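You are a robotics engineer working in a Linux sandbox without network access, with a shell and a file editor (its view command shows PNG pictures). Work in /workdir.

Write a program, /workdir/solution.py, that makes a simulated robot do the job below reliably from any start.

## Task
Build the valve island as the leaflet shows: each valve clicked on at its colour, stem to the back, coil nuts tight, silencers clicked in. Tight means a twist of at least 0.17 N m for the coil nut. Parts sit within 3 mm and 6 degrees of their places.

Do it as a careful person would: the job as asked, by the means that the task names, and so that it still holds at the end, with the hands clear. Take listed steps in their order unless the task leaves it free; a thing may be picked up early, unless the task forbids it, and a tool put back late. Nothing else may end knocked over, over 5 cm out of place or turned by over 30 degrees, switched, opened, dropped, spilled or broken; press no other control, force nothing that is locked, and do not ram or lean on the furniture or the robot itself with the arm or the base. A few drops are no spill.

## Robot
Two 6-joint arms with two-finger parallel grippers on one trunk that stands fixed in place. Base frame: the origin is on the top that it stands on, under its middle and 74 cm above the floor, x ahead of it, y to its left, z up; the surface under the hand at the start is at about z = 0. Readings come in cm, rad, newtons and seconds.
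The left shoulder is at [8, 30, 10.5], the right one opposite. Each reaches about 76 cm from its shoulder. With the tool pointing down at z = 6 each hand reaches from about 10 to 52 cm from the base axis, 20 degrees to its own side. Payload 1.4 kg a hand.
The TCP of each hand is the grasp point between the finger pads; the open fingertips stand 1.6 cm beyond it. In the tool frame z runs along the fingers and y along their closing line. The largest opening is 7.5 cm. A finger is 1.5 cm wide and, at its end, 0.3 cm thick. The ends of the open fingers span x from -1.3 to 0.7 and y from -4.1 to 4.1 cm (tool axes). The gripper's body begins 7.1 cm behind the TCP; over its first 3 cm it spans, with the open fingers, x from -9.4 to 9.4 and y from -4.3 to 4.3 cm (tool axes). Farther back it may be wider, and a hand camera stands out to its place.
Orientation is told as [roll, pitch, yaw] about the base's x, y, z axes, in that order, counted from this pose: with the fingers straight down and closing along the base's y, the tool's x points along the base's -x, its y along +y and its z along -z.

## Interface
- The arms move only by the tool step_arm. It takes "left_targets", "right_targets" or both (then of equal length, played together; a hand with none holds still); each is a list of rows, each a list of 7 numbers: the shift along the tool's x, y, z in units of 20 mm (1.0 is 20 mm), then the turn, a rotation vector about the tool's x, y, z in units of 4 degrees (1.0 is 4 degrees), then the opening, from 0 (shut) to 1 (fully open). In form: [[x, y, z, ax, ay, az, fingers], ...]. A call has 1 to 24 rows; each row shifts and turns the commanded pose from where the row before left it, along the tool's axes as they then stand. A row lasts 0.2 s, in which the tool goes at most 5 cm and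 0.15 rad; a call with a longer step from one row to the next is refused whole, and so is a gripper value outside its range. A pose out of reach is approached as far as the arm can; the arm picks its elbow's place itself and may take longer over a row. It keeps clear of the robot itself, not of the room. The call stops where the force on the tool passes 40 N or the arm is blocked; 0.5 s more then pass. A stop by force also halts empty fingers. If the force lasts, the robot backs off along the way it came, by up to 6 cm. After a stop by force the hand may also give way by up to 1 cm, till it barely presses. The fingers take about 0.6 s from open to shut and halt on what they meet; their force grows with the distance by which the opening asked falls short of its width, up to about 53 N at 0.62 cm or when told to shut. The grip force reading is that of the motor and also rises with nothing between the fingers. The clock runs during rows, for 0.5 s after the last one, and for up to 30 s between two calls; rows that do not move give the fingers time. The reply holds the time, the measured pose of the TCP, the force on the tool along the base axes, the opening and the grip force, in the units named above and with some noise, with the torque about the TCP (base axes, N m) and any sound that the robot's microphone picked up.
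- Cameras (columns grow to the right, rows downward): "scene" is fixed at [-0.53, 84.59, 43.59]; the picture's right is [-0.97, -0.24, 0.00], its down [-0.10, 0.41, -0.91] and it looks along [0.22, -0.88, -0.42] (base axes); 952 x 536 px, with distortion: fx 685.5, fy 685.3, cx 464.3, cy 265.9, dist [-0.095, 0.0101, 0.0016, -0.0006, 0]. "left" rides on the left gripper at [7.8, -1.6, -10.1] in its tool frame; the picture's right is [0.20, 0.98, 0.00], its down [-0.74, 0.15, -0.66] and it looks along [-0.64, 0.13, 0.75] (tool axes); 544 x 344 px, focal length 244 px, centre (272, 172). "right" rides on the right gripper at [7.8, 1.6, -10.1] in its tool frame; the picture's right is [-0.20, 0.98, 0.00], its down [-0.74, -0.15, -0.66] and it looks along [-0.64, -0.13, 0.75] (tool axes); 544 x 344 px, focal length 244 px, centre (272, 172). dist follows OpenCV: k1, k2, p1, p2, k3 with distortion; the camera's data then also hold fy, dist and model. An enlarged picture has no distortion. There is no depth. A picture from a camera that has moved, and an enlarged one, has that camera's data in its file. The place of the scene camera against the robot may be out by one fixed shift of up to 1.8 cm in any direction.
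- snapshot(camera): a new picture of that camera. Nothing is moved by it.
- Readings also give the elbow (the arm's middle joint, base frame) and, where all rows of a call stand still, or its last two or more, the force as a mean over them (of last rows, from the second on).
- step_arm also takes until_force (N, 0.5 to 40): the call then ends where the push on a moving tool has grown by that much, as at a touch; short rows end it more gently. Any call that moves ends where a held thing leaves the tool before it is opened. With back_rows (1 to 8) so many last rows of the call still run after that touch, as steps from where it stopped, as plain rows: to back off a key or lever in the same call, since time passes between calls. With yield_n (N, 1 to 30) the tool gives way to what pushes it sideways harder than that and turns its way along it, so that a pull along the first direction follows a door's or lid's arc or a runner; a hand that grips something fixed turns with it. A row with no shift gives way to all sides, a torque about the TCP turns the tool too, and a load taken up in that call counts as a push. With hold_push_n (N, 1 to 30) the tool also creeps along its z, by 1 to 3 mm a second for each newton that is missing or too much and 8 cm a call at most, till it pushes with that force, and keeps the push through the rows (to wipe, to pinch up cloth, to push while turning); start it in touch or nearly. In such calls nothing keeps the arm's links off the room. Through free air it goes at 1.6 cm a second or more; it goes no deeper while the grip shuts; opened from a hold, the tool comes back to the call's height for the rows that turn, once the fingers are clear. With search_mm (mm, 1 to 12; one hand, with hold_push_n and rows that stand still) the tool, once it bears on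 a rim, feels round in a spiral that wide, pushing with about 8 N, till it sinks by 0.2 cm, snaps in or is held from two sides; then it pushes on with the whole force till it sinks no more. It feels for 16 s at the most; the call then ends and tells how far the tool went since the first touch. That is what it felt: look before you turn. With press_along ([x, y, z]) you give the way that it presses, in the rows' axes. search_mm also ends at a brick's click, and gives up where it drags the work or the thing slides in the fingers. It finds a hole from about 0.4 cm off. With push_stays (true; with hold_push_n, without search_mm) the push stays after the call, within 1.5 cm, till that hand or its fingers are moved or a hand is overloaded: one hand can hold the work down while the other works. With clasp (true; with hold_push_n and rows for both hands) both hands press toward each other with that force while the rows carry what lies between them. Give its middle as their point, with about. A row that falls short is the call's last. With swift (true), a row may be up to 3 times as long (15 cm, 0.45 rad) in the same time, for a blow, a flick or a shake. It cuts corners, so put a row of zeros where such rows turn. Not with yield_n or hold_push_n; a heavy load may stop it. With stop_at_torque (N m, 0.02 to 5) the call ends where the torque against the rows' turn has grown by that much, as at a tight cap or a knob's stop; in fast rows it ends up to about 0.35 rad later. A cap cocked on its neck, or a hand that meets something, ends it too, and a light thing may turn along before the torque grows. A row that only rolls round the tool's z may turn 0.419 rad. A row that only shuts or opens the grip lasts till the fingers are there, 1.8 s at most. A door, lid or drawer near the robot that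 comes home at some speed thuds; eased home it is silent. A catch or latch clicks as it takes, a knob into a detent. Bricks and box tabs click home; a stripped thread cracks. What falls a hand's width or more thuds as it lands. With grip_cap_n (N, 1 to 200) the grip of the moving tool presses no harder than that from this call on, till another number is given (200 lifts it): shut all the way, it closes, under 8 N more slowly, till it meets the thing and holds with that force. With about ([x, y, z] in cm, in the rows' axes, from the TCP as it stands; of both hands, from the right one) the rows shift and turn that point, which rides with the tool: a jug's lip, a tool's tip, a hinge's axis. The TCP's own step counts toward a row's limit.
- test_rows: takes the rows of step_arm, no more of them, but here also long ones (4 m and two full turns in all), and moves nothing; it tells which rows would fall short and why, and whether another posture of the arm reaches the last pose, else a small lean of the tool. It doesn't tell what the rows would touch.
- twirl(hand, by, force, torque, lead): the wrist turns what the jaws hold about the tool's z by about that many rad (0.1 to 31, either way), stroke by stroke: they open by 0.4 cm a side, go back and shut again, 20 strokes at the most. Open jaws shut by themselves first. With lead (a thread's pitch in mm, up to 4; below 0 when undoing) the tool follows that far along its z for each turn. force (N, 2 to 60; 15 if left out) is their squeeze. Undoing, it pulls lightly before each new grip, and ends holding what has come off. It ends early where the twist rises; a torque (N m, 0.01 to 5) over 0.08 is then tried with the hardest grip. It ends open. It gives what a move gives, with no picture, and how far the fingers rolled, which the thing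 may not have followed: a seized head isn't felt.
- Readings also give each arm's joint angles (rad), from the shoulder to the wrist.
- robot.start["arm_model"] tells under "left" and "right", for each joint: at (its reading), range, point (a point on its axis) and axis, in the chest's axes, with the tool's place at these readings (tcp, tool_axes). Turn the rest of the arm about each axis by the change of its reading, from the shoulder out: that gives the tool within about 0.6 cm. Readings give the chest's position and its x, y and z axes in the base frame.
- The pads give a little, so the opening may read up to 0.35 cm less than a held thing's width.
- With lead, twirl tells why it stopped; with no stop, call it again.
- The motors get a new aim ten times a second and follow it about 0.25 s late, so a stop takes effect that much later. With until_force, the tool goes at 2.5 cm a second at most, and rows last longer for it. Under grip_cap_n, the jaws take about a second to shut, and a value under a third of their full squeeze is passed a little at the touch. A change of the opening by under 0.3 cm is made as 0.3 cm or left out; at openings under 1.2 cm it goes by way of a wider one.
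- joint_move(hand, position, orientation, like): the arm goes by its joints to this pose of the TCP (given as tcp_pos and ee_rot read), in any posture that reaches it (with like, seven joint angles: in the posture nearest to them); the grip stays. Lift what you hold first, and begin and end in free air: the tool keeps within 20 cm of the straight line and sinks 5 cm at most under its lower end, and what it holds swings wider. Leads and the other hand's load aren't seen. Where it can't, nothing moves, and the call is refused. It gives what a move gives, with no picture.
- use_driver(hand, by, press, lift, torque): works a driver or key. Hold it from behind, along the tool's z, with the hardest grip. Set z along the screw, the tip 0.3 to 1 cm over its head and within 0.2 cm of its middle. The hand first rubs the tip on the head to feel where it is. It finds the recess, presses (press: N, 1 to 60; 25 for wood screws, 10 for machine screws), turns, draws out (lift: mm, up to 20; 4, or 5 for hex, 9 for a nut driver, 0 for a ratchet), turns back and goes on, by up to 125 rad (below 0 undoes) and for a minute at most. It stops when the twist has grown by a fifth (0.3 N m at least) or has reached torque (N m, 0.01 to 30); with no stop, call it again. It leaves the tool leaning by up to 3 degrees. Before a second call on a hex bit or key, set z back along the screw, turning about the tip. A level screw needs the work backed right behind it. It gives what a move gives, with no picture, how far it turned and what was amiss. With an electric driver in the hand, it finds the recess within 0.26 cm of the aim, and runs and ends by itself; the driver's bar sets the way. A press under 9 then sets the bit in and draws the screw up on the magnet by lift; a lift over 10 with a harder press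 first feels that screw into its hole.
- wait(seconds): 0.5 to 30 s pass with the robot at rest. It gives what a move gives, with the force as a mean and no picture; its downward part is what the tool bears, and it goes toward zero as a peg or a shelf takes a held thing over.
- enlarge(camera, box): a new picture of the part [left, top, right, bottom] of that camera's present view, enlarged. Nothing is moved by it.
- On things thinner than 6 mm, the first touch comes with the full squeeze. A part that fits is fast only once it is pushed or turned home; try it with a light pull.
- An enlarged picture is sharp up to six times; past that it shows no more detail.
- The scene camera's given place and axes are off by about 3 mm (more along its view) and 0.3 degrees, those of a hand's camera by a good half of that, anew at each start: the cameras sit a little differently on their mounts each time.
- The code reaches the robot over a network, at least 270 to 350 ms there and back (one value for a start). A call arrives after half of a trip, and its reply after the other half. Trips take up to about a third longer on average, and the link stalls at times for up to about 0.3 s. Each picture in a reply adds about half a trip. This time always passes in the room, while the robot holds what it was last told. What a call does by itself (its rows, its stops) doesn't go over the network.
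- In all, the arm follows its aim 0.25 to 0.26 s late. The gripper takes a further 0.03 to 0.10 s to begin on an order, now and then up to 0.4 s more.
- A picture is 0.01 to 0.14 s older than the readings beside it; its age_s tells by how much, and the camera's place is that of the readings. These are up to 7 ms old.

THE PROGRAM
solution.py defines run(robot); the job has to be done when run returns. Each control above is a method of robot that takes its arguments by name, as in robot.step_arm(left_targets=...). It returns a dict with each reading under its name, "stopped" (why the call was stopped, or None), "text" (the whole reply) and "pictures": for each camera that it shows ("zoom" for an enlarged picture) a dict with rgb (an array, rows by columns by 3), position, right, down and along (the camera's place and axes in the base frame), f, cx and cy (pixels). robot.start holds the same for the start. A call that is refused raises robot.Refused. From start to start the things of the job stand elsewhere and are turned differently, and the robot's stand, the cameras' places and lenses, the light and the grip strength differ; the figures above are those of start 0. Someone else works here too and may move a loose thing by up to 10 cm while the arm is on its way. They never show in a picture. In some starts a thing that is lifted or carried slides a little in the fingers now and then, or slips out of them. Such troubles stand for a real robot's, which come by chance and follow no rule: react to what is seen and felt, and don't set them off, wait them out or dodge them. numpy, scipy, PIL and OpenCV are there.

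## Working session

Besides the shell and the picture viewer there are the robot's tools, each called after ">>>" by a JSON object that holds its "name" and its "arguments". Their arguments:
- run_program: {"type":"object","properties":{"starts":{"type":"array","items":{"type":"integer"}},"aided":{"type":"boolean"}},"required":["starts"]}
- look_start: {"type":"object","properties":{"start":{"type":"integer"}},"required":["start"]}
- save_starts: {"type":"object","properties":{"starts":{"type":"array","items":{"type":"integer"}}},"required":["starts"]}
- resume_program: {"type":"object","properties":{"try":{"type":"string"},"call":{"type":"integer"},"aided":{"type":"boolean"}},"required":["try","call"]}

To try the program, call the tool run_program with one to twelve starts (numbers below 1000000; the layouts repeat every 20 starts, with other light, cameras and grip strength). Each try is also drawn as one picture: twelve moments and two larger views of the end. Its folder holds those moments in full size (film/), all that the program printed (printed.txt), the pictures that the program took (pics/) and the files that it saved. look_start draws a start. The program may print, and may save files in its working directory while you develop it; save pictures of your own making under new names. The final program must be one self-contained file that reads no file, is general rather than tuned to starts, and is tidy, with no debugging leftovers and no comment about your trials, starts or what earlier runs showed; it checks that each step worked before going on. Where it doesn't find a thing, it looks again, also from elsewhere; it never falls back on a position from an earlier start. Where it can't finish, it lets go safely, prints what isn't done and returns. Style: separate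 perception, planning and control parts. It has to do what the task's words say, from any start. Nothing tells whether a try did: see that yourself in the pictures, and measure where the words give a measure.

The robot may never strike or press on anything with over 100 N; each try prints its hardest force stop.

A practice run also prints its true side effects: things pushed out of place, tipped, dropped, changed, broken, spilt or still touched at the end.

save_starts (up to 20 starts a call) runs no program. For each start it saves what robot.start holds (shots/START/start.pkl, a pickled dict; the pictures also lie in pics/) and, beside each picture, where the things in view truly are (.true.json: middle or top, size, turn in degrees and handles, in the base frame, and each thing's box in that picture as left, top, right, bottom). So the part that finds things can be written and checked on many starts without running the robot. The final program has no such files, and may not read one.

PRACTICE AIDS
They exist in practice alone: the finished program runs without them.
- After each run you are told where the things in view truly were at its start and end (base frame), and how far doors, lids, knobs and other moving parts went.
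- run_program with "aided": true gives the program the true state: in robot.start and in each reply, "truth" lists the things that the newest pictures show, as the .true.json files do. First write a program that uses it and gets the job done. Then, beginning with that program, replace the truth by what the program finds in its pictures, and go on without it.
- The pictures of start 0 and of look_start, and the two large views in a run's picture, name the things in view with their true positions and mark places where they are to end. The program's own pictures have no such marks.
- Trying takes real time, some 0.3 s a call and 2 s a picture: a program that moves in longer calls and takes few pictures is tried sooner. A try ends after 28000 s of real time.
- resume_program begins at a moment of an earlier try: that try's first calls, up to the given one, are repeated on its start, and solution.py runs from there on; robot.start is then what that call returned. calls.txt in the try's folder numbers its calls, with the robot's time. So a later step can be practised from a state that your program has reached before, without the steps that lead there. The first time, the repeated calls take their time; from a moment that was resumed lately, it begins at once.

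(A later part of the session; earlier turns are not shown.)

View /workdir/v/m0.png

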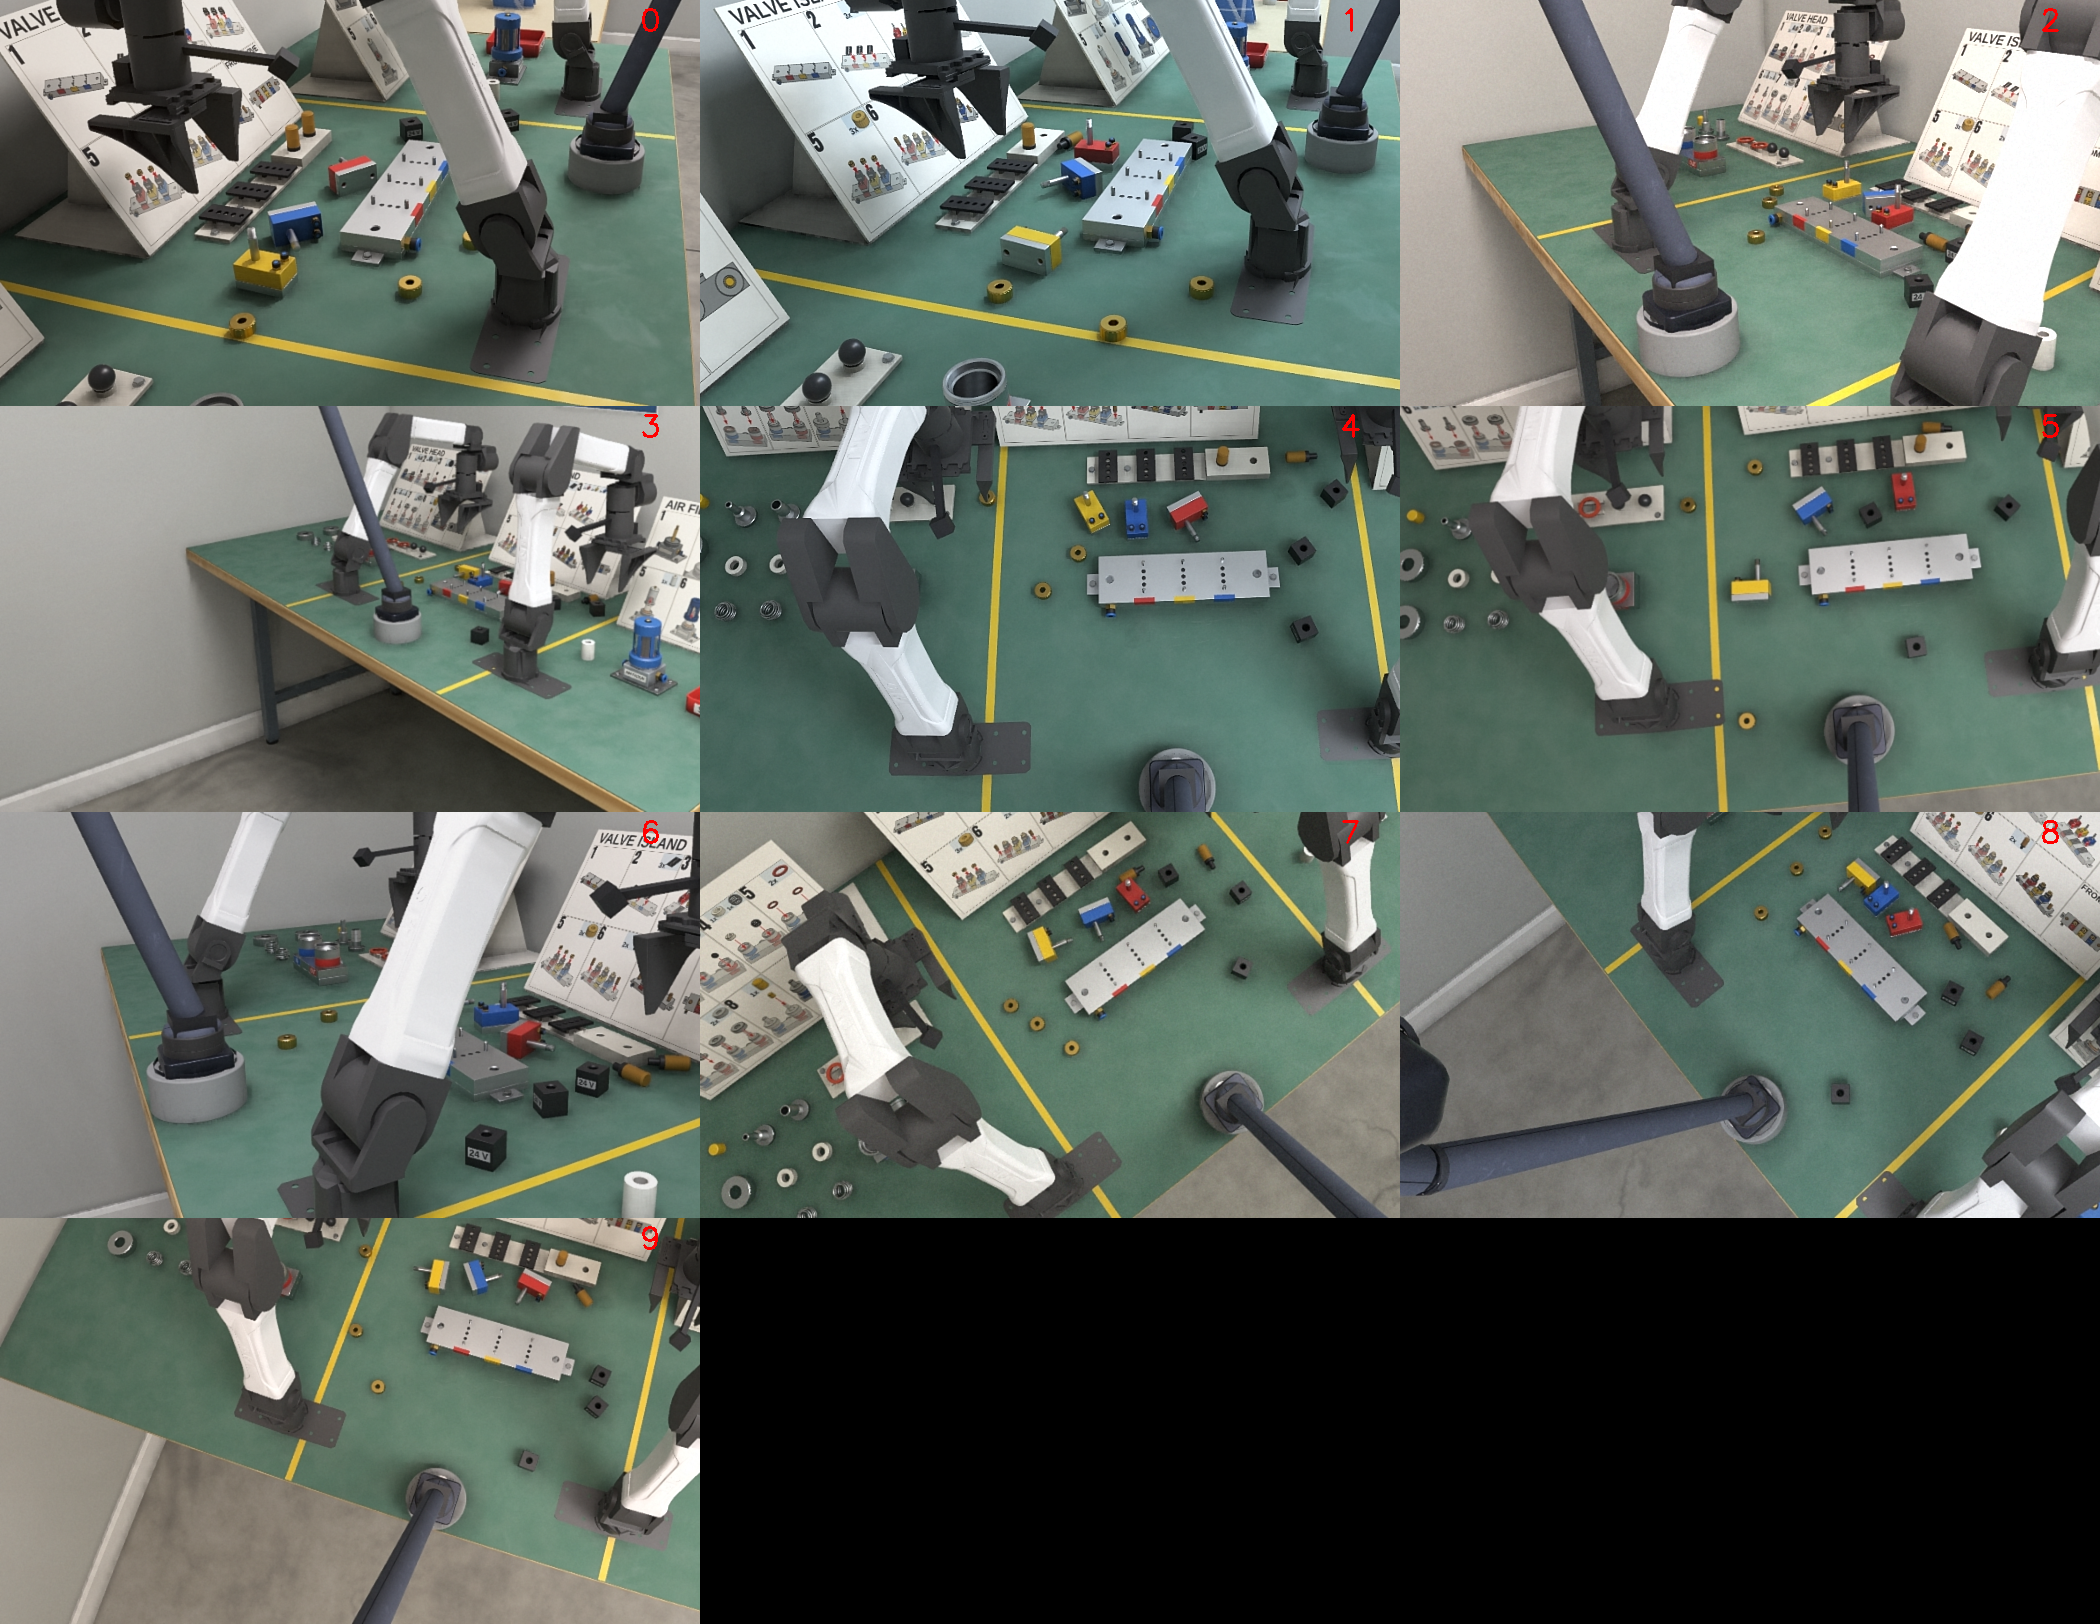

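```bash
cd /workdir; mkdir -p dev; cat > dev/base.py <<'EOF'
import numpy as np, cv2, pickle, math, time
from scipy.spatial.transform import Rotation as Rot
R0=np.diag([-1.,1,-1])
def rpy2R(r): return Rot.from_euler('xyz',r).as_matrix()@R0
def R2rpy(R): return Rot.from_matrix(R@R0).as_euler('xyz')
def pose(r,h): return np.array(r[h+'_tcp_pos']),rpy2R(r[h+'_ee_rot'])
def rows_to(p0,Ra,p1,Rb,g,step=3.0,astep=0.13,nmin=1):
    rv=Rot.from_matrix(Ra.T@Rb).as_rotvec()
    n=max(nmin,int(np.ceil(max(np.linalg.norm(p1-p0)/step,np.linalg.norm(rv)/astep))))
    rows=[];R=Ra.copy();d=(p1-p0)/n
    for i in range(n):
        rows.append([*map(float,R.T@d/2),*map(float,np.degrees(rv/n)/4),float(g)])
        R=R@Rot.from_rotvec(rv/n).as_matrix()
    return rows
def brief(r,h):
    return f"t={r['time_s']} {h} p={r[h+'_tcp_pos']} rot={r[h+'_ee_rot']} F={r[h+'_ft_force']} T={r[h+'_torque']} w={r[h+'_width']} g={r[h+'_grasp_force']} stop={r['stopped']}"
EOF
cat dev/base.py > solution.py; cat >> solution.py <<'EOF'
def run(robot):
    print([a for a in dir(robot) if not a.startswith('_')])
    r=robot.start
    print(r.keys())
    print([t for t in r.get('truth',[])][:3])
    h='left'
    def go(p,rpy,g=1):
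        nonlocal r
        p0,Ra=pose(r,h)
        rows=rows_to(p0,Ra,np.array(p,float),rpy2R(rpy),g)
        r=robot.step_arm(**{h+'_targets':rows})
        print('go',p,rpy,brief(r,h), list(r['pictures']))
    go([36,20,24],[0,0,0])
    print(r['text'])
    go([38,10,27],[0,-0.35,0])
    s=robot.snapshot(camera=h); print(s['text'], s.keys())
    for box in [[0,0,272,172],[272,0,544,172],[136,0,408,172]]:
        s=robot.enlarge(camera=h,box=box); print(s['text']); print({k:(v.shape if k=='rgb' else v) for k,v in s['pictures']['zoom'].items()})
    go([34,10,27],[0,-0.7,0])
    s=robot.snapshot(camera=h)
    go([40,12,20],[0,0.3,0])
    s=robot.snapshot(camera=h)
    go([36,12,15],[0,0.5,0])
    s=robot.snapshot(camera=h)
    for i in range(3):
        r=robot.step_arm(left_targets=[[0,0,0,0,0,0,1]]); print(brief(r,h))
    r=robot.wait(seconds=1); print(r['text'])
EOF
```

```text
(no output)
```

>>> {"name": "run_program", "arguments": {"starts": [0], "aided": true}}

```text
start 0: the program ran to its end; ended at 15 s after 16 calls; force stops 0; side effects: none; picture: runs/003_start0/film.png
truly, at the start (base frame, cm): black gasket middle [43.2, 23.8, 1.6], turned -90.0 degrees; solenoid coil middle [15.9, -12.4, 1.4], turned -139.0 degrees; black gasket middle [43.2, 17.8, 1.6], turned -90.0 degrees; black gasket middle [43.2, 11.8, 1.6], turned -90.0 degrees; solenoid coil middle [29.4, -5.6, 1.4], turned -143.0 degrees; red valve middle [33.6, 9.7, 1.6], turned -39.0 degrees; coil nut middle [17.9, 30.4, 0.7], turned 109.0 degrees; yellow valve middle [32.9, 33.0, 3.4], turned -93.0 degrees; coil nut middle [13.6, 20.4, 0.7], turned -145.0 degrees; blue valve middle [32.9, 25.1, 1.6], turned 129.0 degrees; coil nut middle [31.5, 40.2, 0.7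], turned -71.0 degrees; silencer middle [43.2, 5.8, 2.9], turned -90.0 degrees; silencer middle [43.2, 0.8, 2.9], turned -90.0 degrees; baffle nut middle [20.7, -37.0, 9.4], turned -90.0 degrees; filter bowl middle [20.7, -37.0, 8.2], turned -90.0 degrees; bowl guard middle [20.7, -37.0, 7.7], turned -90.0 degrees
truly, at the end (base frame, cm): black gasket middle [43.2, 23.8, 1.6], turned -90.0 degrees; black gasket middle [43.2, 17.8, 1.6], turned -90.0 degrees; black gasket middle [43.2, 11.8, 1.6], turned -90.0 degrees; solenoid coil middle [29.4, -5.6, 1.4], turned -143.0 degrees; red valve middle [33.6, 9.7, 1.6], turned -39.0 degrees; coil nut middle [17.9, 30.4, 0.7], turned 109.0 degrees; yellow valve middle [32.9, 33.0, 3.4], turned -93.0 degrees; coil nut middle [13.6, 20.4, 0.7], turned -145.0 degrees; blue valve middle [32.9, 25.1, 1.6], turned 129.0 degrees; coil nut middle [31.5, 40.2, 0.7], turned -71.0 degrees; silencer middle [43.2, 5.8, 2.9], turned -90.0 degrees; silencer middle [43.2, 0.8, 2.9], turned -90.0 degrees; bowl guard middle [20.7, -37.0, 7.7], turned -90.0 degrees; air filter leaflet middle [47.6, -39.0, 13.3], turned -90.0 degrees; valve island leaflet middle [58.2, 11.7, 13.3], turned -88.0 degrees; scrap tray middle [21.7, -53.5, 1.5], turned -90.0 degrees
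 'pictures'])
2.00 times; it has an f, cx and cy of its own
{'position': array([30.15, 22.21, 26.49]), 'right': array([-0.1986,  0.9799, -0.018 ]), 'down': array([0.7196, 0.1583, 0.6761]), 'along': array([ 0.6654,  0.1213, -0.7366]), 'f': 489.1, 'cx': 544.0, 'cy': 344.0, 'age_s': 0.032, 'rgb': (344, 544, 3)}
2.00 times; it has an f, cx and cy of its own
{'position': array([30.15, 22.21, 26.49]), 'right': array([-0.1986,  0.9799, -0.0181]), 'down': array([0.7195, 0.1583, 0.6762]), 'along': array([ 0.6655,  0.1213, -0.7365]), 'f': 489.1, 'cx': 0.0, 'cy': 344.0, 'age_s': 0.047, 'rgb': (344, 544, 3)}
2.00 times; it has an f, cx and cy of its own
{'position': array([30.15, 22.21, 26.5 ]), 'right': array([-0.1986,  0.9799, -0.0181]), 'down': array([0.7194, 0.1583, 0.6763]), 'along': array([ 0.6656,  0.1213, -0.7364]), 'f': 489.1, 'cx': 272.0, 'cy': 344.0, 'age_s': 0.029, 'rgb': (344, 544, 3)}
go [34, 10, 27] [0, -0.7, 0] t=6.4 left p=[33.47, 9.89, 26.02] rot=[0.031, -0.665, -0.047] F=[0.1, -0.4, -2.1] T=[0.04, 0.03, -0.05] w=7.5 g=0.1 stop=None []
go [40, 12, 20] [0, 0.3, 0] t=8.3 left p=[36.23, 10.93, 25.39] rot=[-0.007, -0.45, 0.04] F=[-3.5, 2.4, -4.0] T=[-0.02, -0.07, 0.05] w=7.5 g=0.0 stop=None []
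go [36, 12, 15] [0, 0.5, 0] t=9.8 left p=[35.97, 10.91, 25.42] rot=[-0.021, -0.429, 0.032] F=[-3.1, 2.0, -2.7] T=[-0.01, -0.08, 0.04] w=7.5 g=0.1 stop=None []
t=11.3 left p=[35.93, 10.93, 25.41] rot=[-0.019, -0.427, 0.03] F=[-2.7, 2.2, -3.1] T=[0.0, -0.06, 0.02] w=7.5 g=0.0 stop=None
t=12.3 left p=[35.94, 10.93, 25.41] rot=[-0.019, -0.427, 0.03] F=[-3.2, 1.5, -3.0] T=[0.01, -0.08, 0.02] w=7.5 g=0.1 stop=None
t=13.4 left p=[35.94, 10.94, 25.41] rot=[-0.019, -0.427, 0.03] F=[-2.5, 0.9, -2.9] T=[0.02, -0.11, 0.06] w=7.5 g=0.0 stop=None
time_s: 15.2
left_tcp_pos: [35.95, 10.94, 25.41]
left_ee_rot: [-0.019, -0.427, 0.03]
left_ft_force: [-3.3, 1.3, -2.9]
left_mean force: [-3.08, 1.47, -2.86]
left_torque: [0.01, -0.05, 0.09]
left_width: 7.5
left_grasp_force: 0.1
left_joint angles: [0.609, 0.264, 0.0, 0.991, 1.522, 1.803, 0.59]
left_elbow: [13.3, 24.91, 36.0]
right_tcp_pos: [30.68, -29.5, 12.5]
right_ee_rot: [0.012, 0.012, -0.004]
right_ft_force: [1.0, 0.0, -0.9]
right_mean force: [-0.04, -0.07, -0.03]
right_torque: [-0.02, 0.0, 0.02]
right_width: 7.5
right_grasp_force: 0.0
right_joint angles: [0.009, 0.082, 0.0, 1.744, 1.33, 1.559, 0.014]
right_elbow: [10.1, -30.01, 36.82]
chest position: [0.01, 0.01, 10.51]
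chest axes: [[1.0, 0.0, 0.0], [0.0, 1.0, 0.0], [0.0, 0.0, 1.0]]
```

```bash
cd /workdir; ls runs/003_start0 runs/003_start0/pics; cat runs/003_start0/calls.txt; cut -c1-400 runs/003_start0/printed.txt | head -50
```

```text
runs/003_start0:
calls.txt
film
film.png
pics
printed.txt
solution.py

runs/003_start0/pics:
000_left.json
000_left.png
000_right.json
000_right.png
000_scene.json
000_scene.png
003_left.json
003_left.png
004_zoom.json
004_zoom.png
005_zoom.json
005_zoom.png
006_zoom.json
006_zoom.png
009_left.json
009_left.png
011_left.json
011_left.png
013_left.json
013_left.png
1 1.3 s step_arm
2 2.5 s step_arm
3 2.8 s snapshot
4 3.3 s enlarge
5 3.8 s enlarge
6 4.3 s enlarge
7 6.4 s step_arm
8 6.8 s snapshot
9 8.3 s step_arm
10 8.7 s snapshot
11 9.8 s step_arm
12 10.1 s snapshot
13 11.3 s step_arm
14 12.3 s step_arm
15 13.4 s step_arm
16 15.2 s wait
['Refused', 'start']
dict_keys(['stopped', 'text', 'time_s', 'left_tcp_pos', 'left_ee_rot', 'left_ft_force', 'left_torque', 'left_width', 'left_grasp_force', 'left_joint angles', 'left_elbow', 'right_tcp_pos', 'right_ee_rot', 'right_ft_force', 'right_torque', 'right_width', 'right_grasp_force', 'right_joint angles', 'right_elbow', 'chest position', 'chest axes', 'truth', 'pictures', 'arm_model'])
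[{'name': 'black gasket', 'centre': [43.2, 23.8, 1.6], 'size': [3.0, 5.6, 0.4], 'yaw': -90.0, 'tilt': 0, 'foot_top_z': [1.4, 1.8]}, {'name': 'solenoid coil', 'centre': [15.9, -12.4, 1.4], 'size': [2.8, 2.8, 2.8], 'yaw': -139.0, 'tilt': 0, 'foot_top_z': [0.0, 2.8]}, {'name': 'black gasket', 'centre': [43.2, 17.8, 1.6], 'size': [3.0, 5.6, 0.4], 'yaw': -90.0, 'tilt': 0, 'foot_top_z': [1.4, 1.8]}]
go [36, 20, 24] [0, 0, 0] t=1.3 left p=[38.37, 26.3, 14.86] rot=[-0.009, 0.028, -0.009] F=[-0.6, 1.6, -2.0] T=[-0.05, -0.05, -0.06] w=7.5 g=0.0 stop=None []
time_s: 1.3
left_tcp_pos: [38.37, 26.3, 14.86]
left_ee_rot: [-0.009, 0.028, -0.009]
left_ft_force: [-0.6, 1.6, -2.0]
left_torque: [-0.05, -0.05, -0.06]
left_width: 7.5
left_grasp_force: 0.0
left_joint angles: [0.096, 0.419, 0.0, 1.229, 1.522, 1.559, 0.087]
left_elbow: [18.7, 28.8, 34.59]
left hand out of reach, approached as far as the arm can: row 3 (row 3: joint 4 at its end (1 is at the shoulder); short by 2.7 cm and 0.0 rad)
right_tcp_pos: [30.68, -29.5, 12.5]
right_ee_rot: [0.012, 0.012, -0.004]
right_ft_force: [0.1, 0.4, 0.4]
right_torque: [-0.03, -0.03, -0.02]
right_width: 7.5
right_grasp_force: 0.1
right_joint angles: [0.009, 0.082, 0.0, 1.744, 1.33, 1.559, 0.014]
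right_elbow: [10.1, -30.01, 36.82]
left joints allow a turn about the tool's z of: [2.269, -1.92]
chest position: [0.01, 0.01, 10.51]
chest axes: [[1.0, 0.0, 0.0], [0.0, 1.0, 0.0], [0.0, 0.0, 1.0]]
go [38, 10, 27] [0, -0.35, 0] t=2.5 left p=[38.27, 23.77, 16.57] rot=[-0.012, -0.03, -0.007] F=[-0.8, 0.4, -0.8] T=[-0.04, -0.02, -0.05] w=7.5 g=0.1 stop=None []
taken dict_keys(['stopped', 'text', 'taken', 'truth', 'pictures'])
2.00 times; it has an f, cx and cy of its own
{'position': array([30.15, 22.21, 26.49]), 'right': array([-0.1986,  0.9799, -0.018 ]), 'down': array([0.7196, 0.1583, 0.6761]), 'along': array([ 0.6654,  0.1213, -0.7366]), 'f': 489.1, 'cx': 544.0, 'cy': 344.0, 'age_s': 0.032, 'rgb': (344, 544, 3)}
2.00 times; it has an f, cx and cy of its own
{'position': array([30.15, 22.21, 26.49]), 'right': array([-0.1986,  0.9799, -0.0181]), 'down': array([0.7195, 0.1583, 0.6762]), 'along': array([ 0.6655,  0.1213, -0.7365]), 'f': 489.1, 'cx': 0.0, 'cy': 344.0, 'age_s': 0.047, 'rgb': (344, 544, 3)}
2.00 times; it has an f, cx and cy of its own
{'position': array([30.15, 22.21, 26.5 ]), 'right': array([-0.1986,  0.9799, -0.0181]), 'down': array([0.7194, 0.1583, 0.6763]), 'along': array([ 0.6656,  0.1213, -0.7364]), 'f': 489.1, 'cx': 272.0, 'cy': 344.0, 'age_s': 0.029, 'rgb': (344, 544, 3)}
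go [34, 10, 27] [0, -0.7, 0] t=6.4 left p=[33.47, 9.89, 26.02] rot=[0.031, -0.665, -0.047] F=[0.1, -0.4, -2.1] T=[0.04, 0.03, -0.05] w=7.5 g=0.1 stop=None []
go [40, 12, 20] [0, 0.3, 0] t=8.3 left p=[36.23, 10.93, 25.39] rot=[-0.007, -0.45, 0.04] F=[-3.5, 2.4, -4.0] T=[-0.02, -0.07, 0.05] w=7.5 g=0.0 stop=None []
go [36, 12, 15] [0, 0.5, 0] t=9.8 left p=[35.97, 10.91, 25.42] rot=[-0.021, -0.429, 0.032] F=[-3.1, 2.0, -2.7] T=[-0.01, -0.08, 0.04] w=7.5 g=0.1 stop=None []
t=11.3 left p=[35.93, 10.93, 25.41] rot=[-0.019, -0.427, 0.03] F=[-2.7, 2.2, -3.1] T=[0.0, -0.06, 0.02] w=7.5 g=0.0 stop=None
t=12.3 left p=[35.94, 10.93, 25.41] rot=[-0.019, -0.427, 0.03] F=[-3.2, 1.5, -3.0] T=[0.01, -0.08, 0.02] w=7.5 g=0.1 stop=None
t=13.4 left p=[35.94, 10.94, 25.41] rot=[-0.019, -0.427, 0.03] F=[-2.5, 0.9, -2.9] T=[0.02, -0.11, 0.06] w=7.5 g=0.0 stop=None
time_s: 15.2
left_tcp_pos: [35.95, 10.94, 25.41]
left_ee_rot: [-0.019, -0.427, 0.03]
left_ft_force: [-3.3, 1.3, -2.9]
left_mean force: [-3.08, 1.47, -2.86]
left_torque: [0.01, -0.05, 0.09]
left_width: 7.5
left_grasp_force: 0.1
left_joint angles: [0.609, 0.264, 0.0, 0.991, 1.522, 1.803, 0.59]
left_elbow: [13.3, 24.91, 36.0]
right_tcp_pos: [30.68, -29.5, 12.5]
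```

View /workdir/runs/003_start0/film.png

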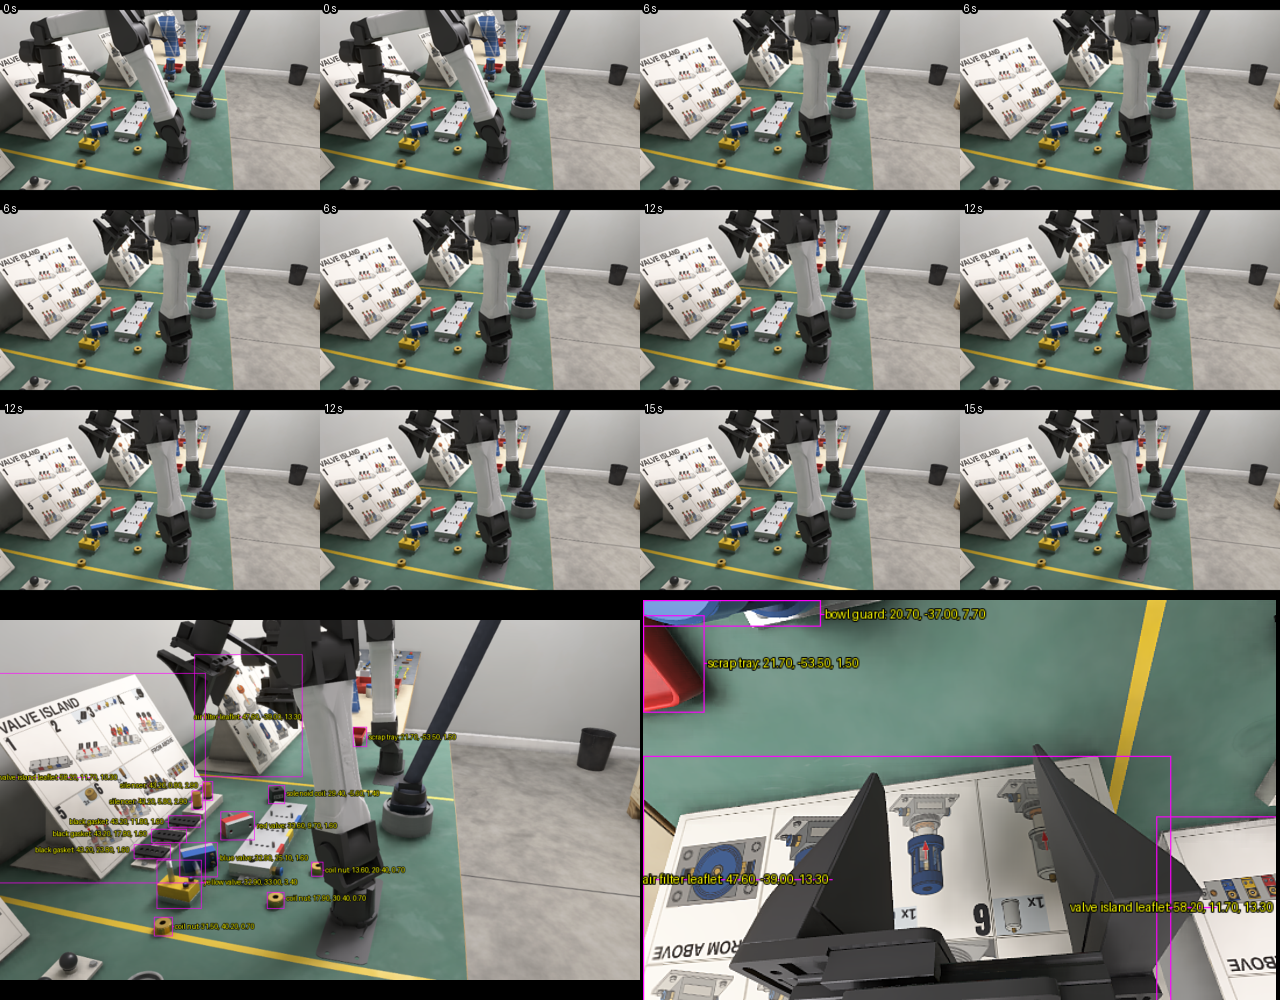

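```bash
cd /workdir; python3 -c "
import cv2,numpy as np
ims=[cv2.imread(f'runs/003_start0/pics/{n}.png')[::-1,::-1] for n in ['003_left','009_left','011_left','005_zoom']]
cv2.imwrite('v/a.png',np.vstack([np.hstack(ims[:2]),np.hstack(ims[2:])]))
"
```

```text
(no output)
```

View /workdir/v/a.png

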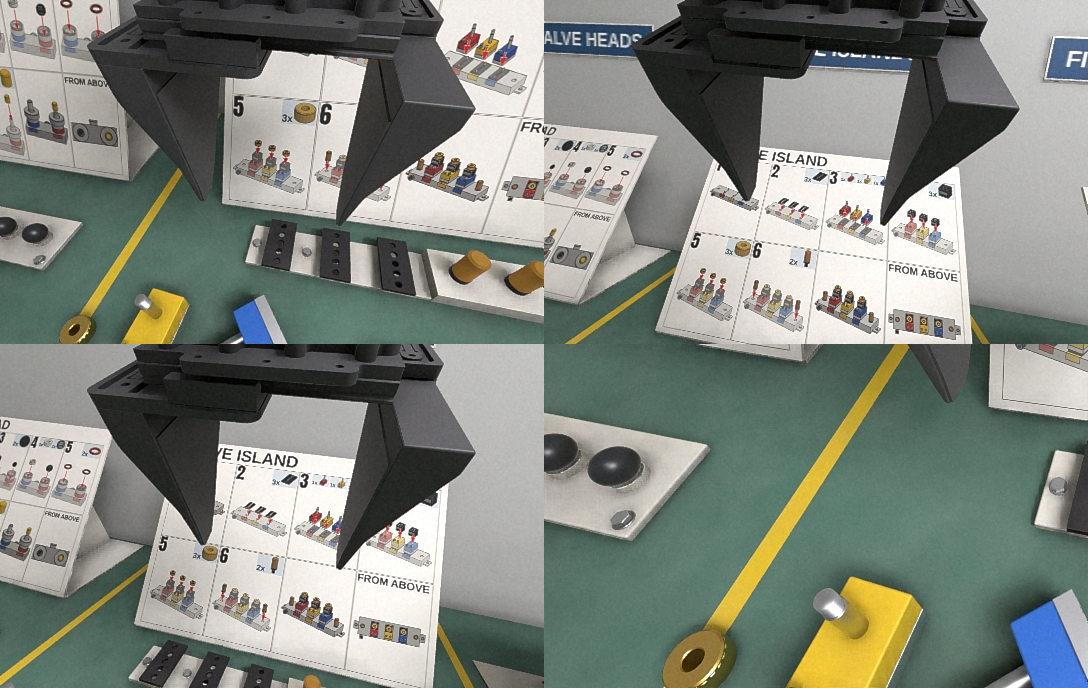

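```bash
cd /workdir; cat >> dev/base.py <<'EOF'
def rodr(a,t):
    K=np.array([[0,-a[2],a[1]],[a[2],0,-a[0]],[-a[1],a[0],0]])
    return np.eye(3)+math.sin(t)*K+(1-math.cos(t))*K@K
class Kin:
    def __init__(s,m,chest=(0,0,10.5)):
        idx=[0,1,3,4,5,6]
        s.q0=np.array(m['at'])[idx]; s.rng=np.array(m['range'])[idx]
        s.pt=np.array(m['point'])[idx]+chest; s.ax=np.array(m['axis'])[idx]; s.ax/=np.linalg.norm(s.ax,axis=1)[:,None]
        s.p0=np.array(m['tcp'])+chest; U,_,V=np.linalg.svd(np.array(m['tool_axes']).T); s.R0=U@V
    def fk(s,q,full=False):
        R=np.eye(3);t=np.zeros(3);P=[];A=[]
        for i in range(6):
            P.append(R@s.pt[i]+t);A.append(R@s.ax[i])
            Ri=rodr(s.ax[i],q[i]-s.q0[i]); t=t+R@(s.pt[i]-Ri@s.pt[i]); R=R@Ri
        p=R@s.p0+t;Rt=R@s.R0
        if full: return p,Rt,np.array(P),np.array(A)
        return p,Rt
    def ik(s,p,R,q=None,it=40):
        q=(s.q0 if q is None else q).copy()
        for k in range(it):
            pc,Rc,P,A=s.fk(q,True)
            e=np.r_[(p-pc)/20,Rot.from_matrix(R@Rc.T).as_rotvec()]
            if np.abs(e).max()<1e-4: return q,True
            J=np.r_[np.cross(A,pc-P).T/20,A.T]
            dq=J.T@np.linalg.solve(J@J.T+1e-4*np.eye(6),e)
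            q=q+dq*min(1,0.4/np.abs(dq).max())
        return q,False
    def margin(s,q): return np.min(np.minimum(q-s.rng[:,0],s.rng[:,1]-q))
def joints(r,h): return np.array(r[h+'_joint angles'])[[0,1,3,4,5,6]]
EOF
cat > dev/reach.py <<'EOF'
from base import *
d=pickle.load(open('../shots/0/start.pkl','rb'))
K=Kin(d['arm_model']['left'])
print(K.fk(np.array([0.609, 0.264, 0.991, 1.522, 1.803, 0.59])))
for yaw in [0,90,-90,180]:
  for pitch in [0]:
    print('radial reach, rel yaw',yaw,'pitch',pitch)
    for z in [2,5,8,11,14,17,20]:
        s=''
        for r in range(8,66,2):
            q,ok=K.ik(np.array([6+r,30,z]),rpy2R([0,pitch,np.radians(yaw)]),np.array([0,.5,1.3,1.3,1.57,np.radians(yaw)]))
            m=np.minimum(q-K.rng[:,0],K.rng[:,1]-q); m[5]=1
            s+=' .' if not ok else (' #' if m.min()>0.03 else ' %d'%(m.argmin()+1))
        print('%2d'%z,s)
print('  ',''.join('%2d'%(r) if r%4==0 else '  ' for r in range(8,66,2)))
for pitch in [-0.3,-0.6,-0.785,0.3,0.6,0.785]:
    print('pitch',pitch)
    for z in [2,5,8,11,14,17,20,25,30]:
        s=''
        for r in range(8,66,2):
            q,ok=K.ik(np.array([6+r,30,z]),rpy2R([0,pitch,0]),np.array([0,.5,1.3,1.3,1.57,0]))
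            m=np.minimum(q-K.rng[:,0],K.rng[:,1]-q); m[5]=1
            s+=' .' if not ok else (' #' if m.min()>0.03 else ' %d'%(m.argmin()+1))
        if '#' in s: print('%2d'%z,s)
EOF
cd dev; python3 reach.py
```

```text
(array([35.94688043, 10.88031744, 25.43518101]), array([[-0.90900404, -0.01964538,  0.41632405],
       [-0.02606945,  0.99961258, -0.00975073],
       [-0.4159712 , -0.01971679, -0.90916402]]))
radial reach, rel yaw 0 pitch 0
 2  # # # # # # # # # # # # # # # # # # # # . . . . . . . . .
 5  # # # # # # # # # # # # # # # # # # # . . . . . . . . . .
 8  # # # # # # # # # # # # # # # # # # 4 . . . . . . . . . .
11  # # # # # # # # # # # # # # # # 4 4 . . . . . . . . . . .
14  4 # # # # # # # # # # # # # 4 4 4 . . . . . . . . . . . .
17  4 4 4 4 4 4 # # # # 4 4 4 4 4 4 . . . . . . . . . . . . .
20  4 4 4 4 4 4 4 4 4 4 4 4 4 4 4 . . . . . . . . . . . . . .
radial reach, rel yaw 90 pitch 0
 2  # # # # # # # # # # # # # # # # # # # # # # . . . . . . .
 5  # # # # # # # # # # # # # # # # # # # # # . . . . . . . .
 8  # # # # # # # # # # # # # # # # # # # # 4 . . . . . . . .
11  4 # # # # # # # # # # # # # # # # # 4 4 . . . . . . . . .
14  4 4 4 # # # # # # # # # # # # # 4 4 4 . . . . . . . . . .
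17  4 4 4 4 4 4 4 4 # # # # 4 4 4 4 4 4 . . . . . . . . . . .
20  4 4 4 4 4 4 4 4 4 4 4 4 4 4 4 4 4 . . . . . . . . . . . .
radial reach, rel yaw -90 pitch 0
 2  # # # # # # # # # # # # # # # # # # # # # # . . . . . . .
 5  # # # # # # # # # # # # # # # # # # # # # . . . . . . . .
 8  # # # # # # # # # # # # # # # # # # # # 4 . . . . . . . .
11  4 # # # # # # # # # # # # # # # # # 4 4 . . . . . . . . .
14  4 4 4 # # # # # # # # # # # # # 4 4 4 . . . . . . . . . .
17  4 4 4 4 4 4 4 4 # # # # 4 4 4 4 4 4 . . . . . . . . . . .
20  4 4 4 4 4 4 4 4 4 4 4 4 4 4 4 4 4 . . . . . . . . . . . .
radial reach, rel yaw 180 pitch 0
 2  # # # # # # # # # # # # # # # # # # # # # # # # . . . . .
 5  4 # # # # # # # # # # # # # # # # # # # # # # 4 . . . . .
 8  4 4 # # # # # # # # # # # # # # # # # # # # 4 . . . . . .
11  4 4 4 4 # # # # # # # # # # # # # # # # # 4 . . . . . . .
14  4 4 4 4 4 4 # # # # # # # # # # # # 4 4 4 4 . . . . . . .
17  4 4 4 4 4 4 4 4 4 4 # # # # 4 4 4 4 4 4 4 . . . . . . . .
20  4 4 4 4 4 4 4 4 4 4 4 4 4 4 4 4 4 4 4 . . . . . . . . . .
    8  12  16  20  24  28  32  36  40  44  48  52  56  60  64
pitch -0.3
 2  # # # # # # # # # # # # # # # # # # # # # # # # . . . . .
 5  # # # # # # # # # # # # # # # # # # # # # # # . . . . . .
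 8  # # # # # # # # # # # # # # # # # # # # # # . . . . . . .
11  # # # # # # # # # # # # # # # # # # # # # # . . . . . . .
14  # # # # # # # # # # # # # # # # # # # # # . . . . . . . .
17  4 # # # # # # # # # # # # # # # # # # 4 . . . . . . . . .
20  4 4 4 # # # # # # # # # # # # # # 4 . . . . . . . . . . .
pitch -0.6
 2  # # # # # # # # # # # # # # # # # # # # # # # # # # # . .
 5  # # # # # # # # # # # # # # # # # # # # # # # # # # # . .
 8  # # # # # # # # # # # # # # # # # # # # # # # # # # . . .
11  # # # # # # # # # # # # # # # # # # # # # # # # # # . . .
14  # # # # # # # # # # # # # # # # # # # # # # # # # . . . .
17  # # # # # # # # # # # # # # # # # # # # # # # # . . . . .
20  # # # # # # # # # # # # # # # # # # # # # # # . . . . . .
25  4 4 # # # # # # # # # # # # # # # # # # # . . . . . . . .
30  4 4 4 4 4 4 # # # # # # # # # # # 4 . . . . . . . . . . .
pitch -0.785
 2  2 2 2 # # # # # # # # # # # # # # # # # # # # # # # # # #
 5  2 2 # # # # # # # # # # # # # # # # # # # # # # # # # # #
 8  2 # # # # # # # # # # # # # # # # # # # # # # # # # # # #
11  # # # # # # # # # # # # # # # # # # # # # # # # # # # # .
14  # # # # # # # # # # # # # # # # # # # # # # # # # # # . .
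17  # # # # # # # # # # # # # # # # # # # # # # # # # # # . .
20  # # # # # # # # # # # # # # # # # # # # # # # # # # . . .
25  # # # # # # # # # # # # # # # # # # # # # # # # . . . . .
30  4 4 # # # # # # # # # # # # # # # # # # # . . . . . . . .
pitch 0.3
 2  # # # # # # # # # # # # # # # 4 4 . . . . . . . . . . . .
 5  # # # # # # # # # # # # # 4 4 4 . . . . . . . . . . . . .
 8  # # # # # # # # # # # 4 4 4 4 4 . . . . . . . . . . . . .
11  4 # # # # # # # 4 4 4 4 4 4 4 . . . . . . . . . . . . . .
pitch 0.6
 2  # # # # # # # # # 4 4 4 4 4 . . . . . . . . . . . . . . .
 5  # # # # # # # # 4 4 4 4 4 4 . . . . . . . . . . . . . . .
 8  # # # # 4 4 4 4 4 4 4 4 4 4 . . . . . . . . . . . . . . .
pitch 0.785
 2  # # # # # # # 4 4 4 4 4 4 . . . . . . . . . . . . . . . .
 5  # # # # 4 4 4 4 4 4 4 4 4 . . . . . . . . . . . . . . . .
 8  # 4 4 4 4 4 4 4 4 4 4 4 4 . . . . . . . . . . . . . . . .
```

```bash
cd /workdir; cat >> dev/base.py <<'EOF'
def project(pic,P):
    d=np.atleast_2d(P)-pic['position']
    x=d@pic['right'];y=d@pic['down'];z=d@pic['along']
    u=x/z;v=y/z
    if 'dist' in pic:
        k1,k2,p1,p2,k3=pic['dist'];r2=u*u+v*v;s=1+k1*r2+k2*r2*r2+k3*r2**3
        u,v=u*s+2*p1*u*v+p2*(r2+2*u*u),v*s+p1*(r2+2*v*v)+2*p2*u*v
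    return np.c_[pic['cx']+pic['f']*u,pic['cy']+pic.get('fy',pic['f'])*v]
class Rig:
    def __init__(s,robot):
        s.robot=robot;s.r=robot.start;s.n=0;s.log=[]
        s.cmd={h:pose(s.r,h) for h in('left','right')}
        s.g={'left':1,'right':1}
    def go(s,h,p,rpy,g=None,step=3.0,**kw):
        if g is not None: s.g[h]=g
        p0,Ra=s.cmd[h]; Rb=rpy2R(rpy) if np.ndim(rpy)==1 else rpy
        rows=rows_to(p0,Ra,np.array(p,float),Rb,s.g[h],step=step)
        for i in range(0,len(rows),24):
            s.r=s.robot.step_arm(**{h+'_targets':rows[i:i+24]},**kw)
        s.cmd[h]=(np.array(p,float),Rb)
        print('go',np.round(p,2),np.round(R2rpy(Rb),3),brief(s.r,h),[l for l in s.r['text'].split('\n') if 'reach' in l or 'ound' in l or 'stop' in l])
        if s.r['stopped'] or 'out of reach' in s.r['text']: s.cmd[h]=pose(s.r,h)
        return s.r
    def snap(s,c,name,box=None):
        r=s.robot.snapshot(camera=c) if box is None else s.robot.enlarge(camera=c,box=[float(b) for b in box])
        p=r['pictures'][c if box is None else 'zoom']
        pickle.dump({'pic':p,'r':{k:v for k,v in s.r.items() if k not in('pictures',)},'truth':r.get('truth'),'cam':c},open(name+'.pkl','wb'))
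        cv2.imwrite(name+'.png',p['rgb'][::-1,::-1,::-1] if c!='scene' else p['rgb'][:,:,::-1])
        return p
    def zoom(s,c,name,pic,P,k):
        u,v=project(pic,P)[0];H,W=pic['rgb'].shape[:2]
        w,hh=W/k/2,H/k/2
        u=min(max(u,w),W-w);v=min(max(v,hh),H-hh)
        return s.snap(c,name,[u-w,v-hh,u+w,v+hh])
EOF
cat dev/base.py > solution.py; cat >> solution.py <<'EOF'
def run(robot):
    G=Rig(robot); h='left'
    G.go(h,[36,25,17],[0,-0.4,0])
    G.go(h,[33,10,25],[0,-0.7,0])
    G.go(h,[36,12,30],[0,-0.8,0])
    p=G.snap(h,'L0')
    for i,u in enumerate([150,215,280,345]):
        G.snap(h,'La%d'%i,[u-45,0,u+45,110])
    G.go(h,[33,10,25],[0,-0.7,0])
    G.go(h,[28,14,13],[0,0,0])
    p=G.snap(h,'M0')
    G.zoom(h,'M1',p,[24,15,2],2.5)
    G.zoom(h,'M2',p,[33.6,9.7,1.6],5)
    G.zoom(h,'M3',p,[32.9,25.1,1.6],5)
    G.zoom(h,'M4',p,[43.2,17.8,1.6],5)
    G.go(h,[24,14,8],[0,0.2,0])
    p=G.snap(h,'N0')
    G.zoom(h,'N1',p,[24,20,2],2.5)
    G.zoom(h,'N2',p,[24,8,2],2.5)
    sc=G.snap('scene','S0')
    G.zoom('scene','S1',sc,[24,14,14],3)
    G.zoom('scene','S2',sc,[33,29,2],6)
    G.zoom('scene','S3',sc,[43,20,2],6)
    G.zoom('scene','S4',sc,[24,23,2],6)
    G.zoom('scene','S5',sc,[38,6,2],6)
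EOF
```

```text
(no output)
```

>>> {"name": "run_program", "arguments": {"starts": [0], "aided": true}}

```text
start 0: the program ran to its end; ended at 20 s after 25 calls; force stops 0; side effects: none; picture: runs/004_start0/film.png
truly, at the start (base frame, cm): black gasket middle [43.2, 23.8, 1.6], turned -90.0 degrees; solenoid coil middle [15.9, -12.4, 1.4], turned -139.0 degrees; black gasket middle [43.2, 17.8, 1.6], turned -90.0 degrees; black gasket middle [43.2, 11.8, 1.6], turned -90.0 degrees; solenoid coil middle [29.4, -5.6, 1.4], turned -143.0 degrees; red valve middle [33.6, 9.7, 1.6], turned -39.0 degrees; coil nut middle [17.9, 30.4, 0.7], turned 109.0 degrees; yellow valve middle [32.9, 33.0, 3.4], turned -93.0 degrees; coil nut middle [13.6, 20.4, 0.7], turned -145.0 degrees; blue valve middle [32.9, 25.1, 1.6], turned 129.0 degrees; coil nut middle [31.5, 40.2, 0.7], turned -71.0 degrees; silencer middle [43.2, 5.8, 2.9], turned -90.0 degrees; silencer middle [43.2, 0.8, 2.9], turned -90.0 degrees; baffle nut middle [20.7, -37.0, 9.4], turned -90.0 degrees; filter bowl middle [20.7, -37.0, 8.2], turned -90.0 degrees; bowl guard middle [20.7, -37.0, 7.7], turned -90.0 degrees
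truly, at the end (base frame, cm): black gasket middle [43.2, 23.8, 1.6], turned -90.0 degrees; black gasket middle [43.2, 17.8, 1.6], turned -90.0 degrees; black gasket middle [43.2, 11.8, 1.6], turned -90.0 degrees; solenoid coil middle [29.4, -5.6, 1.4], turned -143.0 degrees; red valve middle [33.6, 9.7, 1.6], turned -39.0 degrees; coil nut middle [17.9, 30.4, 0.7], turned 109.0 degrees; yellow valve middle [32.9, 33.0, 3.4], turned -93.0 degrees; coil nut middle [13.6, 20.4, 0.7], turned -145.0 degrees; blue valve middle [32.9, 25.1, 1.6], turned 129.0 degrees; coil nut middle [31.5, 40.2, 0.7], turned -71.0 degrees; silencer middle [43.2, 5.8, 2.9], turned -90.0 degrees; silencer middle [43.2, 0.8, 2.9], turned -90.0 degrees; bowl guard middle [20.7, -37.0, 7.7], turned -90.0 degrees; air filter leaflet middle [47.6, -39.0, 13.3], turned -90.0 degrees; scrap tray middle [21.7, -53.5, 1.5], turned -90.0 degrees; valve island leaflet middle [58.2, 11.7, 13.3], turned -88.0 degrees
go [36 25 17] [ 0.  -0.4  0. ] t=1.5 left p=[35.59, 25.04, 17.11] rot=[-0.009, -0.377, -0.016] F=[2.1, 1.6, 2.8] T=[-0.04, 0.0, -0.07] w=7.5 g=0.0 stop=None []
go [33 10 25] [ 0.  -0.7  0. ] t=3.5 left p=[32.78, 9.76, 24.93] rot=[-0.019, -0.691, -0.023] F=[-2.9, 2.7, -2.6] T=[-0.02, -0.02, -0.06] w=7.5 g=0.1 stop=None []
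go [36 12 30] [ 0.  -0.8  0. ] t=5.0 left p=[35.74, 11.61, 30.03] rot=[-0.045, -0.808, 0.033] F=[-2.5, 1.7, -3.2] T=[-0.12, -0.01, -0.01] w=7.5 g=0.0 stop=None []
go [33 10 25] [ 0.  -0.7  0. ] t=8.8 left p=[32.98, 10.27, 24.5] rot=[0.035, -0.683, -0.03] F=[0.6, -1.8, 2.9] T=[0.09, 0.04, -0.06] w=7.5 g=0.1 stop=None []
go [28 14 13] [0. 0. 0.] t=11.0 left p=[28.36, 13.78, 13.31] rot=[-0.005, -0.031, 0.011] F=[0.5, 0.0, 1.5] T=[0.04, -0.06, 0.02] w=7.5 g=0.1 stop=None []
go [24 14  8] [0.  0.2 0. ] t=14.9 left p=[24.12, 14.32, 8.46] rot=[0.012, 0.185, 0.007] F=[0.8, -0.4, 2.8] T=[0.07, -0.04, -0.01] w=7.5 g=0.1 stop=None []
```

```bash
cd /workdir; cat > dev/mont.py <<'EOF'
import sys,cv2,numpy as np
# usage: mont.py out cols dir names...
out,cols,d=sys.argv[1],int(sys.argv[2]),sys.argv[3]
ims=[]
for n in sys.argv[4:]:
    im=cv2.imread(f'{d}/{n}.png' if not n.endswith(('.png','.jpg')) else f'{d}/{n}')
    if im is None: print('missing',n); continue
    im=im.copy(); cv2.putText(im,n[-24:],(3,14),0,0.5,(255,0,255),1); ims.append(im)
H=max(i.shape[0] for i in ims);W=max(i.shape[1] for i in ims)
ims=[cv2.copyMakeBorder(i,0,H-i.shape[0],0,W-i.shape[1],cv2.BORDER_CONSTANT) for i in ims]
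while len(ims)%cols: ims.append(np.zeros_like(ims[0]))
cv2.imwrite(out,np.vstack([np.hstack(ims[i:i+cols]) for i in range(0,len(ims),cols)]))
EOF
ls runs/004_start0; python3 dev/mont.py v/a.png 2 runs/004_start0 L0 La0 La1 La2 La3;  python3 dev/mont.py v/b.png 3 runs/004_start0 M0 M1 M2 M3 M4 N0 N1 N2
```

```text
L0.pkl
L0.png
La0.pkl
La0.png
La1.pkl
La1.png
La2.pkl
La2.png
La3.pkl
La3.png
M0.pkl
M0.png
M1.pkl
M1.png
M2.pkl
M2.png
M3.pkl
M3.png
M4.pkl
M4.png
N0.pkl
N0.png
N1.pkl
N1.png
N2.pkl
N2.png
S0.pkl
S0.png
S1.pkl
S1.png
S2.pkl
S2.png
S3.pkl
S3.png
S4.pkl
S4.png
S5.pkl
S5.png
calls.txt
film
film.png
pics
printed.txt
solution.py
```

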